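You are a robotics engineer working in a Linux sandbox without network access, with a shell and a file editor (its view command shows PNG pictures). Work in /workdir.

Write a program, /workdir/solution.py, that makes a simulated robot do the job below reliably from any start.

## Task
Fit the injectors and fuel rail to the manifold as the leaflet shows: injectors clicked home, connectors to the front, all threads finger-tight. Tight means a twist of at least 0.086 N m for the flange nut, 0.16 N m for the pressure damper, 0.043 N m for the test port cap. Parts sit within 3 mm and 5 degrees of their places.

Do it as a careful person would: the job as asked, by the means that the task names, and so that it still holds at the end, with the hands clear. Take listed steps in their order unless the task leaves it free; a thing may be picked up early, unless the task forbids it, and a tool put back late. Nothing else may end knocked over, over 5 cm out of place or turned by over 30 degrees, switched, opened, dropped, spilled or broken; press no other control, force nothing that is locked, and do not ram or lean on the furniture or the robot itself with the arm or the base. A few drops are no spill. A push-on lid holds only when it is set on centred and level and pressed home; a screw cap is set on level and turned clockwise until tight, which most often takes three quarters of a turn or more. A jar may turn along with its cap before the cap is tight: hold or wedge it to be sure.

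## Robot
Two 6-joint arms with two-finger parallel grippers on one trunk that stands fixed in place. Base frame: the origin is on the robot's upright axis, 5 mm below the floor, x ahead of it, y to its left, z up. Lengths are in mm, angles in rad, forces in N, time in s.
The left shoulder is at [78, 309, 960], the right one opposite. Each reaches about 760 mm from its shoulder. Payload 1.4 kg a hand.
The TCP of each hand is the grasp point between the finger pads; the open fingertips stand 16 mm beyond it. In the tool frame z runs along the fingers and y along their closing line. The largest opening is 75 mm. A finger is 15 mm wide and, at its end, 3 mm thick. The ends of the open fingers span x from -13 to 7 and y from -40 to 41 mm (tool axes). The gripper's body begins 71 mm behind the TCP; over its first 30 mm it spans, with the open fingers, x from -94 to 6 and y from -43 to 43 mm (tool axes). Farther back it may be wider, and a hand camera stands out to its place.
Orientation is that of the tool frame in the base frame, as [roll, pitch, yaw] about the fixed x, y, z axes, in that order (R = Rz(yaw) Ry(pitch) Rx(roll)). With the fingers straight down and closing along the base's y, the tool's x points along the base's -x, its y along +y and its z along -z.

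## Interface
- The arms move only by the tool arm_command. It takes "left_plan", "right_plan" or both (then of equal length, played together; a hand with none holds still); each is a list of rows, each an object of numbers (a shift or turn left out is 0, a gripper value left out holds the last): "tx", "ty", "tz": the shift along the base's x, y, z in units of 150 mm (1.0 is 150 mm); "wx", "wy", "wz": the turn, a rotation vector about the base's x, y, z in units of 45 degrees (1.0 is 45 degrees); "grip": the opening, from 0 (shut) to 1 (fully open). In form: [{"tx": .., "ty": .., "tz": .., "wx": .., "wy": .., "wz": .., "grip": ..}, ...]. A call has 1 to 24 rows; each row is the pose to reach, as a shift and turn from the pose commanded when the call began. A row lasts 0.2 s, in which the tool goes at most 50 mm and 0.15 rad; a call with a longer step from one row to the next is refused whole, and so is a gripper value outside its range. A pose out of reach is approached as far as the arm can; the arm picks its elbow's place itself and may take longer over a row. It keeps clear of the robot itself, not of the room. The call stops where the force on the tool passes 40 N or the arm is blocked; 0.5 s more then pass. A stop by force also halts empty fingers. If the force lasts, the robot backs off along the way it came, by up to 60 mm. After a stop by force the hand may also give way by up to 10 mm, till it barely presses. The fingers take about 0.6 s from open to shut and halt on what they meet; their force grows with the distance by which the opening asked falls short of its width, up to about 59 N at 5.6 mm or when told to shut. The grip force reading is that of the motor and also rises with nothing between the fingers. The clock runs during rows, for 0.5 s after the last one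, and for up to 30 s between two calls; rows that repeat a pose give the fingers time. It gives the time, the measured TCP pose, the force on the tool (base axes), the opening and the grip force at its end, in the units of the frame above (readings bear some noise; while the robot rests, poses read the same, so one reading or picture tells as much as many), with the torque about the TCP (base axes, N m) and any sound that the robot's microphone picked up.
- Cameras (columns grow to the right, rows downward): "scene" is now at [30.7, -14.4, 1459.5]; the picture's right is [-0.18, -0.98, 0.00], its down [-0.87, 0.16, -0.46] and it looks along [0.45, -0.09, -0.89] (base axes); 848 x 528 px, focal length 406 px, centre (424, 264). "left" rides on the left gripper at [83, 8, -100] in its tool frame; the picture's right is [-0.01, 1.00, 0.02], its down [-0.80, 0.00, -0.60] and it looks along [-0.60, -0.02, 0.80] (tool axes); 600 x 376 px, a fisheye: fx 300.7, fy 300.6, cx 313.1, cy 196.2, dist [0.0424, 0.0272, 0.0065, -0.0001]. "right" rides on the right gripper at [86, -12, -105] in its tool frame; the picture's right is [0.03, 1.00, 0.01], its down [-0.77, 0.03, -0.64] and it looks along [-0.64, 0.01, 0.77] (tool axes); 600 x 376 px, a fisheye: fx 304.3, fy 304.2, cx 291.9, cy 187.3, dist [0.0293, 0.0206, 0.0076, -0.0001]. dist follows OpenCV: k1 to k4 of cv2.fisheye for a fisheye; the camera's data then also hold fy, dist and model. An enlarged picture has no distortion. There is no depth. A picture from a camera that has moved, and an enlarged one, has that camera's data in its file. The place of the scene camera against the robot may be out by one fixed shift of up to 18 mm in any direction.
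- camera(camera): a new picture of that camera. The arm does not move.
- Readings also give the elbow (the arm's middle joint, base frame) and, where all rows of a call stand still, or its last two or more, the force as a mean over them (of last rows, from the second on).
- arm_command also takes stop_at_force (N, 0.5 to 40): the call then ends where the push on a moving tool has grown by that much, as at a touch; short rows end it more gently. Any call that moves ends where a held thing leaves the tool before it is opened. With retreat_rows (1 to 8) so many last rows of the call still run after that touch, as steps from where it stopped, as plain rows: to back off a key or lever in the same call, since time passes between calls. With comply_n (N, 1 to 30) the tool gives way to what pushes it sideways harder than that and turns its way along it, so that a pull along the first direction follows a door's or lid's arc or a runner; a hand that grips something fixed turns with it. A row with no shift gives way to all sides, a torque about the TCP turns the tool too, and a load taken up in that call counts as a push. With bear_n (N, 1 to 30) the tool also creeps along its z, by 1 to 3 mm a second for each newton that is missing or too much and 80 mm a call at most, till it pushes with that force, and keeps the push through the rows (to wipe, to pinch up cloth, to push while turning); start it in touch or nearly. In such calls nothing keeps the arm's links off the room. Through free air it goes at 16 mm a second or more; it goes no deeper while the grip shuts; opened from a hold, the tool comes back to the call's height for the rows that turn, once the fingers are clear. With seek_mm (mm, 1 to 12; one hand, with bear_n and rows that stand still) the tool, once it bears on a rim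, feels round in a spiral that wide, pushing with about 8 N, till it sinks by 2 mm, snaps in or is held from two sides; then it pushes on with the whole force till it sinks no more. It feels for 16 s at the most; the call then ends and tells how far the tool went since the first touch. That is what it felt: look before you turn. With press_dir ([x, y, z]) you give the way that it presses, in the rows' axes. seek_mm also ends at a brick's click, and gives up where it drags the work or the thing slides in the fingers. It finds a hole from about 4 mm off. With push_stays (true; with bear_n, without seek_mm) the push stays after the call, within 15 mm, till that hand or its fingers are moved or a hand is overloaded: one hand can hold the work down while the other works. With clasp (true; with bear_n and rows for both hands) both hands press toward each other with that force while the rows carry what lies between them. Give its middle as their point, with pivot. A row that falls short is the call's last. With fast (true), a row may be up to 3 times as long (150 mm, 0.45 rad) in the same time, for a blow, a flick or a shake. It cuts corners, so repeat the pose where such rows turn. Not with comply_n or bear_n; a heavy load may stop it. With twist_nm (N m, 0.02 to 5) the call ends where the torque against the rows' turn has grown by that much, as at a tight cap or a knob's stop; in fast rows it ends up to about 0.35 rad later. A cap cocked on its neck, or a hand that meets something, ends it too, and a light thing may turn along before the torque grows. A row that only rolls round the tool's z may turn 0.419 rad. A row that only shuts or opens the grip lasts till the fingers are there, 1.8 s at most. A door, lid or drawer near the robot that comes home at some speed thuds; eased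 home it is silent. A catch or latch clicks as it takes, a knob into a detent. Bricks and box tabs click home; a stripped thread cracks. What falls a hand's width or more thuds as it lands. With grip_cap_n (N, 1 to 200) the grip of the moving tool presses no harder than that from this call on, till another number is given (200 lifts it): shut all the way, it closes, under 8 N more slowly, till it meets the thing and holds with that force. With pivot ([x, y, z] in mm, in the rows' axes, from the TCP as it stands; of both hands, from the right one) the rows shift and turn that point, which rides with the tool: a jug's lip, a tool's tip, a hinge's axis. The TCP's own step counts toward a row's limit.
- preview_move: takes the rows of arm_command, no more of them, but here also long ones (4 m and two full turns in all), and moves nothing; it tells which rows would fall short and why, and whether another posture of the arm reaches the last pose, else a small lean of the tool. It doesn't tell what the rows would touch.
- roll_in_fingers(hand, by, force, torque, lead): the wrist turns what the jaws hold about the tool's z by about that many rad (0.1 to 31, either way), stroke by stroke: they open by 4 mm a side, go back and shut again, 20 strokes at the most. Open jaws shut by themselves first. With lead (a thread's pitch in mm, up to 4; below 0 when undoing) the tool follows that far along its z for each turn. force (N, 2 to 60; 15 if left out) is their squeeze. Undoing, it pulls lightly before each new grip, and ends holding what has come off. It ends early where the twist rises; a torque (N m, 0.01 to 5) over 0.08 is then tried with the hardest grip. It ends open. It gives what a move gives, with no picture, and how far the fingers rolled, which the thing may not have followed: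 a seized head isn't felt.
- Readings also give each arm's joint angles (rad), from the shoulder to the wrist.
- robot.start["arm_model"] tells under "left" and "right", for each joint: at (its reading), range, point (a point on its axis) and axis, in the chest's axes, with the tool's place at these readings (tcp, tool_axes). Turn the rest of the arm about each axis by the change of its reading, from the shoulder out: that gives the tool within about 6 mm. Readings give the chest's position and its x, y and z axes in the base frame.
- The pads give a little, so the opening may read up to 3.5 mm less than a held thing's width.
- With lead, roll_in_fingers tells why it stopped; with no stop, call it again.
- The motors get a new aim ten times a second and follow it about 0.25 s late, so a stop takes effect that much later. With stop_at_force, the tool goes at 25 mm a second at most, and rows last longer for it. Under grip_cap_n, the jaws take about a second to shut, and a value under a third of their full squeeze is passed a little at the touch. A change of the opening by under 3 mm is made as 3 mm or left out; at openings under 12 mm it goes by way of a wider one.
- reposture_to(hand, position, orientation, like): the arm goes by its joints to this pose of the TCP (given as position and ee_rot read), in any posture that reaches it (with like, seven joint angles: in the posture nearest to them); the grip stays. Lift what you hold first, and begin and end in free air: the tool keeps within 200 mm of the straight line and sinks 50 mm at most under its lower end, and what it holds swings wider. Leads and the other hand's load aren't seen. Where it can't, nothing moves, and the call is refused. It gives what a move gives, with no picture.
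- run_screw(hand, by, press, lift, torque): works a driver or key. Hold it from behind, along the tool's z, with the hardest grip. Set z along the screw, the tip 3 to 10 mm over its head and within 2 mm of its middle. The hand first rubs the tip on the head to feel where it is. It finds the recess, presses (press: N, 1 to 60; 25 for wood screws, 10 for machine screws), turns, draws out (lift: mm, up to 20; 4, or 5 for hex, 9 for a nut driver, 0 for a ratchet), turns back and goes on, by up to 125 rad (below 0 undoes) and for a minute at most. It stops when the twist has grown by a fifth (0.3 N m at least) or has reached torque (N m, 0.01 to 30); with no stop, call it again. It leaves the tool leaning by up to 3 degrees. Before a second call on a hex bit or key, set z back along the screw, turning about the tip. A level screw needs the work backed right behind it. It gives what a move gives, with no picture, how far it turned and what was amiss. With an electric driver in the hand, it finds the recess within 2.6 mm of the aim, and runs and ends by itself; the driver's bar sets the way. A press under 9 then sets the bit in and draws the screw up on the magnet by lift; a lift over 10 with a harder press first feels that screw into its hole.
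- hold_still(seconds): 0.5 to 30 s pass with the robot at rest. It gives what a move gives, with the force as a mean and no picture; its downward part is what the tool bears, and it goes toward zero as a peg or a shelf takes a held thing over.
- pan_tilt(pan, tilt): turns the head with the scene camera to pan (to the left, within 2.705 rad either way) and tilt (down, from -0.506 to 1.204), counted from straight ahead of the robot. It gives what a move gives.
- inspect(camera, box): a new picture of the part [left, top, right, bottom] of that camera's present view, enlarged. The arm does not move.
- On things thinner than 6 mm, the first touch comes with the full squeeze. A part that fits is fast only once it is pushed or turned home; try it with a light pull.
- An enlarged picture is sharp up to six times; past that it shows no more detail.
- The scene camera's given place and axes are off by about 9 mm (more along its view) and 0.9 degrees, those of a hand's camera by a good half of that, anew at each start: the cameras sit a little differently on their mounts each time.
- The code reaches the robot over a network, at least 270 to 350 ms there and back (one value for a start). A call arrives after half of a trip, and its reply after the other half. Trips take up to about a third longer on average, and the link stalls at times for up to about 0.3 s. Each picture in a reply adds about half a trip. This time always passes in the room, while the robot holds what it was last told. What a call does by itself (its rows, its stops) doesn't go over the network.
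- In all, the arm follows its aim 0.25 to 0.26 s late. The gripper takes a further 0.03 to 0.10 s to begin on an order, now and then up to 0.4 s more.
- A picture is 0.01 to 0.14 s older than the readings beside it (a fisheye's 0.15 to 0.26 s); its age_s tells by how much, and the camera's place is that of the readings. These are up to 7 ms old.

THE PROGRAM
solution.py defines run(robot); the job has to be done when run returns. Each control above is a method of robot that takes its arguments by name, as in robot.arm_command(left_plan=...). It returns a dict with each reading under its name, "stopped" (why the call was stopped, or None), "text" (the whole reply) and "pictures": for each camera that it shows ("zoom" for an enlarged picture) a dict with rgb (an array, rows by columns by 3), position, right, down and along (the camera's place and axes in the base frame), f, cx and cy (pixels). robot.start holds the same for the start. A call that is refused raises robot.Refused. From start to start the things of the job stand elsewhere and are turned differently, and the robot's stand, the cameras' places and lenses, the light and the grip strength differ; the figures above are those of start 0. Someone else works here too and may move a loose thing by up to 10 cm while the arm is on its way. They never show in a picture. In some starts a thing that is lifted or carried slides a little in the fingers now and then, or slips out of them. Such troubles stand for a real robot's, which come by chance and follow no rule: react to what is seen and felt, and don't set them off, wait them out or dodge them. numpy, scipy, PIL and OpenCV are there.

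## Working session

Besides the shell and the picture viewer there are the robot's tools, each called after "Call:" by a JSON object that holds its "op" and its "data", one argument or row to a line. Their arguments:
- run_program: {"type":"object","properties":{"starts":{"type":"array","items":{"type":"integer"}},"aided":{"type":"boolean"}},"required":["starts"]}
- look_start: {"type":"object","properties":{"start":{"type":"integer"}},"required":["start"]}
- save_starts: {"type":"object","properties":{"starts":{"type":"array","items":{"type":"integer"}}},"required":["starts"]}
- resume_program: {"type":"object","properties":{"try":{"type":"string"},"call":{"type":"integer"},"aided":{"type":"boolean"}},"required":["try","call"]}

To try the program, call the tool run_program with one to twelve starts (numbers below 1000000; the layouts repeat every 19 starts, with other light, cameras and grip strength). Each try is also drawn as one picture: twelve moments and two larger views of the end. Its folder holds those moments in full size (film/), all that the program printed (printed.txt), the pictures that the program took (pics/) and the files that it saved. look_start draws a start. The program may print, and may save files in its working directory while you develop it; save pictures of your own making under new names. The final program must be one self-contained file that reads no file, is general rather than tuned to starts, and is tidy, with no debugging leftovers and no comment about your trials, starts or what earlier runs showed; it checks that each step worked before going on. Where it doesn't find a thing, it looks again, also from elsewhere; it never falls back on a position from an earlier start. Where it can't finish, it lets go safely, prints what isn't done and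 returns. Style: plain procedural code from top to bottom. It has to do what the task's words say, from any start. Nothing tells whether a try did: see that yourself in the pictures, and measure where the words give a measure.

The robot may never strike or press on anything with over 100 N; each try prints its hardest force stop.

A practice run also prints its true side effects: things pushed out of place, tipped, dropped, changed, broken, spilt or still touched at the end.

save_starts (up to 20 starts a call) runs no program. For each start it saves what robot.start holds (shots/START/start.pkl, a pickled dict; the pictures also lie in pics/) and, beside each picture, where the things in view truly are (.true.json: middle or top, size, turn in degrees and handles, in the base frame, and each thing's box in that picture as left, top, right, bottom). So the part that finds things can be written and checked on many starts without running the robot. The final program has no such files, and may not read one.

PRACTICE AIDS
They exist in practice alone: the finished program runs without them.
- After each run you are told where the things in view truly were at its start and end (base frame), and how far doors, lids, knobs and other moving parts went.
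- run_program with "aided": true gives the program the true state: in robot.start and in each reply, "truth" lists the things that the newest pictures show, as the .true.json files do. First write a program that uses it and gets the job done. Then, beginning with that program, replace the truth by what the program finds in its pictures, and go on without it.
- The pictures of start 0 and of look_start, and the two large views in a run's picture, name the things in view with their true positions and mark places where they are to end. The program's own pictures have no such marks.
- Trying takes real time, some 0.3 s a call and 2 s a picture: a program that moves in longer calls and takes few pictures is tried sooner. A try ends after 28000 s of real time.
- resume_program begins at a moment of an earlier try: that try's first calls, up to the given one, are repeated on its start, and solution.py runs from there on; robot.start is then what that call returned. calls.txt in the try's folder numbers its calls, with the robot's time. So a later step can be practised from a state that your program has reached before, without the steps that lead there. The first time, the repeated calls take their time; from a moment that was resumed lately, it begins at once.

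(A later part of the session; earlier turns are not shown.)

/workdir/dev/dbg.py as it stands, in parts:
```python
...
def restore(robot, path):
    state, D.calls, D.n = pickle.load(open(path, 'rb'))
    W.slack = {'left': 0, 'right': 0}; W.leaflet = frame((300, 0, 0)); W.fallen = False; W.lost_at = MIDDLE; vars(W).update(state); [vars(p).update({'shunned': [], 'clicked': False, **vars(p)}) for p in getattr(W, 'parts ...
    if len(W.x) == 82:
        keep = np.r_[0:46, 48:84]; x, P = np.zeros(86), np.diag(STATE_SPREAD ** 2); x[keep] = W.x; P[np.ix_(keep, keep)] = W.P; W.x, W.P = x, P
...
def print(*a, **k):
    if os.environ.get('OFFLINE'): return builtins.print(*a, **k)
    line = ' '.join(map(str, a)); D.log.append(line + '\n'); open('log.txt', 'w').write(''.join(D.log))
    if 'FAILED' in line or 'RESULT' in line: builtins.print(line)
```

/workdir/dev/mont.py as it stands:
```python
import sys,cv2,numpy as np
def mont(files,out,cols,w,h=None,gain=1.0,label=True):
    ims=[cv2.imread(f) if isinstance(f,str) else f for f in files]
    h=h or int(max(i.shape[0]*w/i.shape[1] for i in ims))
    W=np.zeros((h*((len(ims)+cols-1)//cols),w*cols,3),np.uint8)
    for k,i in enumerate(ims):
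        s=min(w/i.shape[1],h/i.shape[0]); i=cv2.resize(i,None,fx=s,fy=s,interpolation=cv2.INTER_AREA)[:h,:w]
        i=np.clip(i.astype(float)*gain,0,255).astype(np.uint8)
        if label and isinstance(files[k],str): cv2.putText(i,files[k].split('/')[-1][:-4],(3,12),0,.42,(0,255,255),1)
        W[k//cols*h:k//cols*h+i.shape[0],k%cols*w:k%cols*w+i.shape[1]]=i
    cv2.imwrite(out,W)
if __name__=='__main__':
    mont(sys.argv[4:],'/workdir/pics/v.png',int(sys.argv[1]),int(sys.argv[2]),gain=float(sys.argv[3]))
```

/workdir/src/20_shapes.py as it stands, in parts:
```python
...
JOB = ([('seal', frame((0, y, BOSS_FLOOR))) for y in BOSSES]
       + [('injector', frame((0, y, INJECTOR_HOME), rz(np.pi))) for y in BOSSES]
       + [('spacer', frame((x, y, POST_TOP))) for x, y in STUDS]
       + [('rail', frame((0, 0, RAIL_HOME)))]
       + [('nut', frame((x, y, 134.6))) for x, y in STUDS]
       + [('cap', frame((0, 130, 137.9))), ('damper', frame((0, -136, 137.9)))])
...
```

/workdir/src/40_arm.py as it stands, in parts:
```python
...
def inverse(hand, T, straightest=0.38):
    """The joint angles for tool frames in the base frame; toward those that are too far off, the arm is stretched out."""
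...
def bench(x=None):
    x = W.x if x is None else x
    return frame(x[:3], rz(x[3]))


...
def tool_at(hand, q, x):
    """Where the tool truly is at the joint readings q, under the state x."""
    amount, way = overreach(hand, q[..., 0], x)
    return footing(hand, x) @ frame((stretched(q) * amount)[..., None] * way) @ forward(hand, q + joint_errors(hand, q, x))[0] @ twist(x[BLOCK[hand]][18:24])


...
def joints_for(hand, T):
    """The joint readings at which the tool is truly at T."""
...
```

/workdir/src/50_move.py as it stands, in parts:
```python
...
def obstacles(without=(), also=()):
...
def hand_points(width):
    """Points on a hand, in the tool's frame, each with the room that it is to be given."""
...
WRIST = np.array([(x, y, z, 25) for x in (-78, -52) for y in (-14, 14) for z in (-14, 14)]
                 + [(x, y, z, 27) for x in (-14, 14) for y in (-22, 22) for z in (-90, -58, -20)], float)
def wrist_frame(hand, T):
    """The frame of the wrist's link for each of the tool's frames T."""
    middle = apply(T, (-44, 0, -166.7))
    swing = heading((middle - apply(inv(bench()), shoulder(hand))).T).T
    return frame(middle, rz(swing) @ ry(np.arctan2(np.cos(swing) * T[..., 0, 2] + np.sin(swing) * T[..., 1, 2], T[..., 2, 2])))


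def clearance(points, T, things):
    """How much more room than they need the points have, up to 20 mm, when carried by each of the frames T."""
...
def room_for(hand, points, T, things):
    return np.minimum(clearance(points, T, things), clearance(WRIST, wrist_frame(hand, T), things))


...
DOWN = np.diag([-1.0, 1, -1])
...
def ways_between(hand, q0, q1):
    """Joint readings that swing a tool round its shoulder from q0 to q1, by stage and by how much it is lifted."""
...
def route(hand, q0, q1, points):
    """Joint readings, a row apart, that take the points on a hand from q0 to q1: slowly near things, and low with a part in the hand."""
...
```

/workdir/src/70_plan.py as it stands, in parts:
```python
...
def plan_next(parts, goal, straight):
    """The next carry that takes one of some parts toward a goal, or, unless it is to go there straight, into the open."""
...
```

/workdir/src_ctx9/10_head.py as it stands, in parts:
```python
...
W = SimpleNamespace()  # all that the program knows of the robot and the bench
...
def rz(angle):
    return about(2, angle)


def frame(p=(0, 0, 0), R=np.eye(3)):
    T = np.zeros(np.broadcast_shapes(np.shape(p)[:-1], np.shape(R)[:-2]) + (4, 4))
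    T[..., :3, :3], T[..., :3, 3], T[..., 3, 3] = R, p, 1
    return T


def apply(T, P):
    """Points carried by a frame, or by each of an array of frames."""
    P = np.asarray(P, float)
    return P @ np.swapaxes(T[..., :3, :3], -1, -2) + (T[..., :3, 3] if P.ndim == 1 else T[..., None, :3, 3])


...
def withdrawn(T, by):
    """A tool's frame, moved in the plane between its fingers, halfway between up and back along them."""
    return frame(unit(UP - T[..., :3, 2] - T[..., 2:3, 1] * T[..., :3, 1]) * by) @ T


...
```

View /workdir/pics/v.png

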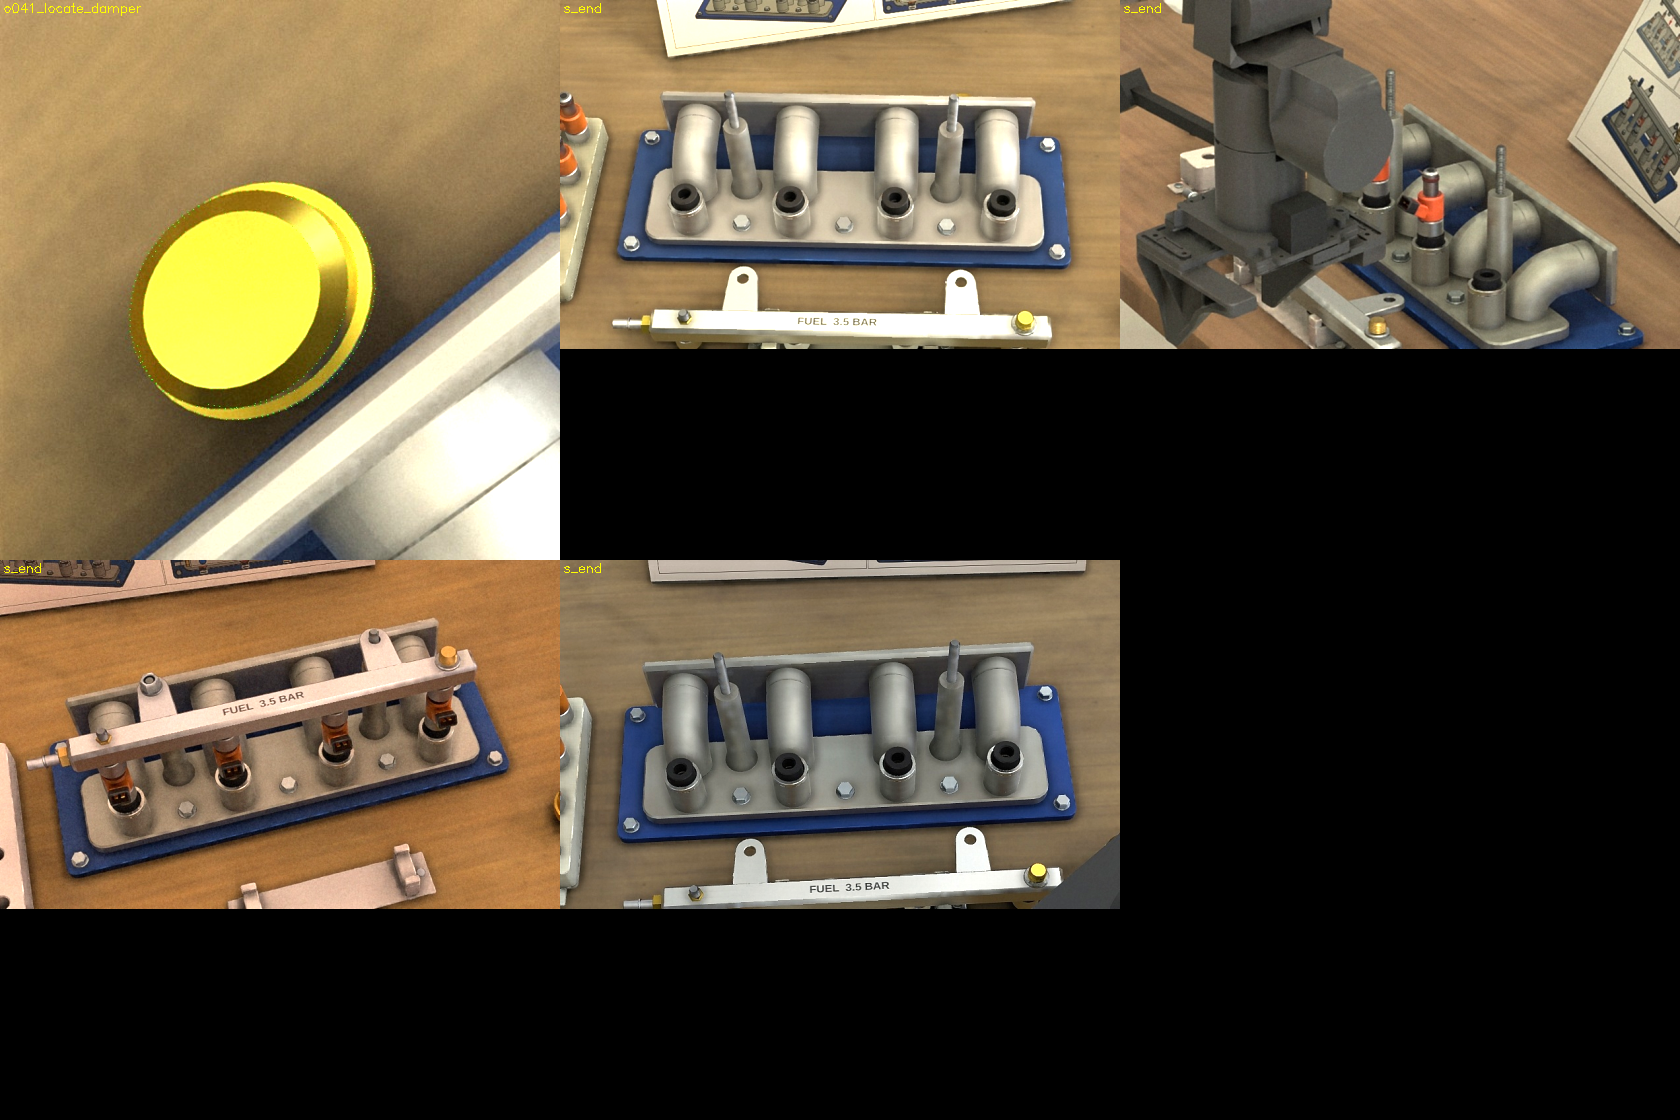

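```bash
cd /workdir && cat > /tmp/t.py <<'E'
exec(open('/workdir/dev/lib.py').read())
restore(SimpleNamespace(start=None),'/workdir/runs/053_start169/ck_04.pkl')
part=[p for p in W.parts if p.kind=='damper'][0]
print(part.T[:3,3],W.x[:4])
qp=inverse('right', frame((130, -550, 1030), rz(-1.3) @ DOWN)); print(qp.round(2))
for seed in range(3):
    W.random=np.random.default_rng(seed)
    c=plan_next([part],dict(JOB)['damper'],False)
    T=part.T@c.grip
    for P in (T,withdrawn(T,35)):
        print(joints_for(c.hand,P).round(2),clearance(hand_points(c.width),P,obstacles([part])).round(1),clearance(WRIST,wrist_frame(c.hand,P),obstacles([part])).round(1),apply(bench(),wrist_frame(c.hand,P)[:3,3]).round())
    try: print(len(route(c.hand,qp,joints_for(c.hand,withdrawn(T,35)),hand_points(c.width))))
    except Trouble as e: print(e)
E
python /tmp/t.py | cut -c1-150
```

```text
[ -81.83 -221.96   -0.26] [ 370.47 -344.5   745.25   -0.69]
[-1.3   0.14  1.48  1.53  1.57  0.  ]
[208] PLAN damper [ -81.83 -221.96   -0.26] -> [   4.99 -239.99    0.  ] right cost 13.93 width 45 tilts 23 23 az -23 -83 SHIFT real 3
[-1.01  0.61  2.02  0.93  1.51  0.14] 0.0 20.0 [ 219. -564.  923.]
[-1.01  0.54  1.96  1.06  1.51  0.14] 3.4 20.0 [ 222. -570.  958.]
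no free way for the arm
[208] PLAN damper [ -81.83 -221.96   -0.26] -> [   4.99 -240.      0.  ] right cost 14.01 width 45 tilts 22 22 az -23 -53 SHIFT real 6
[-1.03  0.6   2.04  0.9   1.47  0.09] -0.0 20.0 [ 211. -565.  924.]
[-1.04  0.52  1.98  1.04  1.48  0.09] 1.6 20.0 [ 213. -571.  959.]
no free way for the arm
[208] PLAN damper [ -81.83 -221.96   -0.26] -> [   5.   -239.99    0.  ] right cost 14.12 width 45 tilts 24 24 az -23 -113 SHIFT real 9
[-1.01  0.63  2.01  0.94  1.51  0.15] -0.0 20.0 [ 220. -566.  922.]
[-1.01  0.56  1.95  1.07  1.51  0.15] 3.8 20.0 [ 224. -572.  956.]
no free way for the arm
```

```bash
cd /workdir && cat >> /tmp/t.py <<'E'
P=withdrawn(T,35); pts=hand_points(c.width); things=obstacles()
r=np.array([clearance(pts[i:i+1],P,things) for i in range(len(pts))]); i=r.argmin(); print(r[i],pts[i],apply(bench()@P,pts[i,:3]).round())
Q=ways_between('right',qp,joints_for('right',P)); TT=tool_at('right',Q.reshape(-1,6),W.x)
np.set_printoptions(linewidth=200)
print(room_for('right',pts,TT,things).reshape(Q.shape[:2]).round().astype(int)[::3,4:14])
E
sed -i 's/range(3)/range(1)/' /tmp/t.py; python /tmp/t.py | cut -c1-150 | tail -14
```

```text
[-1.3   0.14  1.48  1.53  1.57  0.  ]
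[208] PLAN damper [ -81.83 -221.96   -0.26] -> [   4.99 -239.99    0.  ] right cost 13.93 width 45 tilts 23 23 az -23 -83 SHIFT real 3
[-1.01  0.61  2.02  0.93  1.51  0.14] 0.0 20.0 [ 219. -564.  923.]
[-1.01  0.54  1.96  1.06  1.51  0.14] 3.4 20.0 [ 222. -570.  958.]
no free way for the arm
3.397953446207339 [ 7.  22.5 16.   0. ] [ 187. -456.  808.]
[[20 20 20 20 20 20 20 20 20 20]
 [20 20 20 20 20 20 20 20 20 20]
 [20 20 20 20 20 20 20 20 20 20]
 [20 20 20 20 20 20 20 20 20 20]
 [20 20 20 20 20 20 20 20 20 20]
 [ 9  9  9  9  9  9  9 16 20 20]
 [ 0  0  0  0  0  0 -1 -1  4 20]
 [ 1  3  3  3  3  3  3  3  3  5]]
```

```bash
cd /workdir && ls runs/053_start169/film | head -20 | tr '\n' ' '; python dev/mont.py 2 800 1.5 runs/053_start169/pics/000_scene.png $(ls runs/053_start169/film/* | tail -1)
```

```text
00_0s.png 01_18s.png 02_35s.png 03_60s.png 04_84s.png 05_109s.png 06_136s.png 07_176s.png 08_229s.png 09_312s.png 10_375s.png 11_444s.png 
```

View /workdir/pics/v.png

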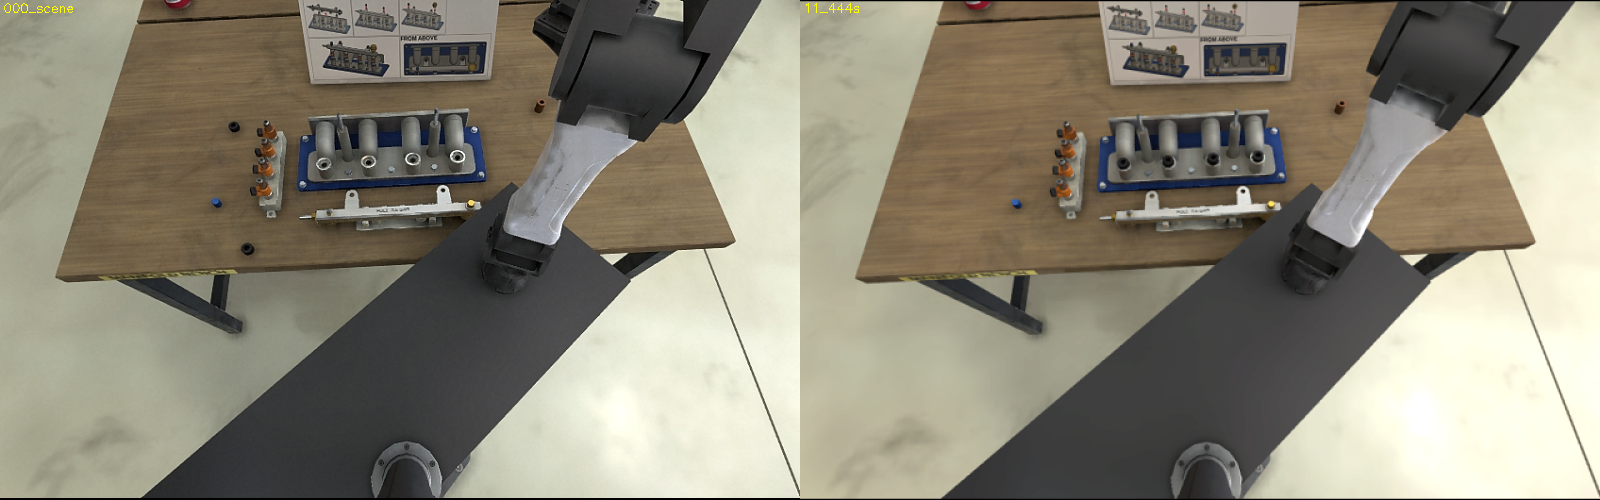

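```bash
cd /workdir; ls; wc -l src/*
```

```text
__pycache__
data
dev
fin.sh
lg.sh
mk.sh
pics
runs
shots
solution.py
src
src_ctx3
src_ctx4
src_ctx5
src_ctx6
src_ctx7
src_ctx8
src_ctx9
start0
tr.sh
   103 src/10_head.py
   138 src/20_shapes.py
   220 src/30_fit.py
   205 src/40_arm.py
   212 src/50_move.py
   164 src/60_see.py
   279 src/65_find.py
   252 src/70_plan.py
   318 src/80_handle.py
   164 src/85_fit.py
    33 src/90_run.py
  2088 total
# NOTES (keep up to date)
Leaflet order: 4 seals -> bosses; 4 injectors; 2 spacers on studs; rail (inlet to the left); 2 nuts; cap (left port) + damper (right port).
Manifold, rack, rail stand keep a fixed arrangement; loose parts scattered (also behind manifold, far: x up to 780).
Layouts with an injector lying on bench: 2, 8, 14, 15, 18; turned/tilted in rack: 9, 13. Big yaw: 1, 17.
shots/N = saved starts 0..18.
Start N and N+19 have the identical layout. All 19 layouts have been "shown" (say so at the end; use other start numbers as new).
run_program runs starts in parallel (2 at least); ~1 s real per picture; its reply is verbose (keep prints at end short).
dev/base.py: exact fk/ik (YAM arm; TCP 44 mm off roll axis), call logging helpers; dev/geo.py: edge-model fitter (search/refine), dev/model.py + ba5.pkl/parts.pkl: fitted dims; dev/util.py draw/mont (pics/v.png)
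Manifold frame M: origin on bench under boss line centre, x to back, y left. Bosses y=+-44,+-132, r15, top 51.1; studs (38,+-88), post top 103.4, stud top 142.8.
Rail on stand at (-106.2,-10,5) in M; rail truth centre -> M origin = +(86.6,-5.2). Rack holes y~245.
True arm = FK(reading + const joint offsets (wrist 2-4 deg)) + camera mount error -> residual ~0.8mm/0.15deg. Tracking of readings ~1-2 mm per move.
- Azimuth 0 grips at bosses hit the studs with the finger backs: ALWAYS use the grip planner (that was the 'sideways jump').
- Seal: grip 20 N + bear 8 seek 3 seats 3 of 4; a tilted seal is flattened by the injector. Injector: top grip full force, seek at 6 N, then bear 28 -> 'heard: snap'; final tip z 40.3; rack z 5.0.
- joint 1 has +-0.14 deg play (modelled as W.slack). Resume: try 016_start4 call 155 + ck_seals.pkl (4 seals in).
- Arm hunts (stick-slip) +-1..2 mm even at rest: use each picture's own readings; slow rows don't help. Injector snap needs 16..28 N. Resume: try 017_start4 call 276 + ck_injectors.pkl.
0:020_start0:65 1:021_start1:47 2:021_start2:61 3:021_start3:63 4:021_start4:59 5:021_start5:64 6:021_start6:63 7:021_start7:63 8:021_start8:60 9:021_start9:62 10:022_start10:63 11:022_start11:63 12:022_start12:59 13:022_start13:63 14:022_start14:63 15:022_start15:64 16:022_start16:60 17:022_start17:60 18:022_start18:62 
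```

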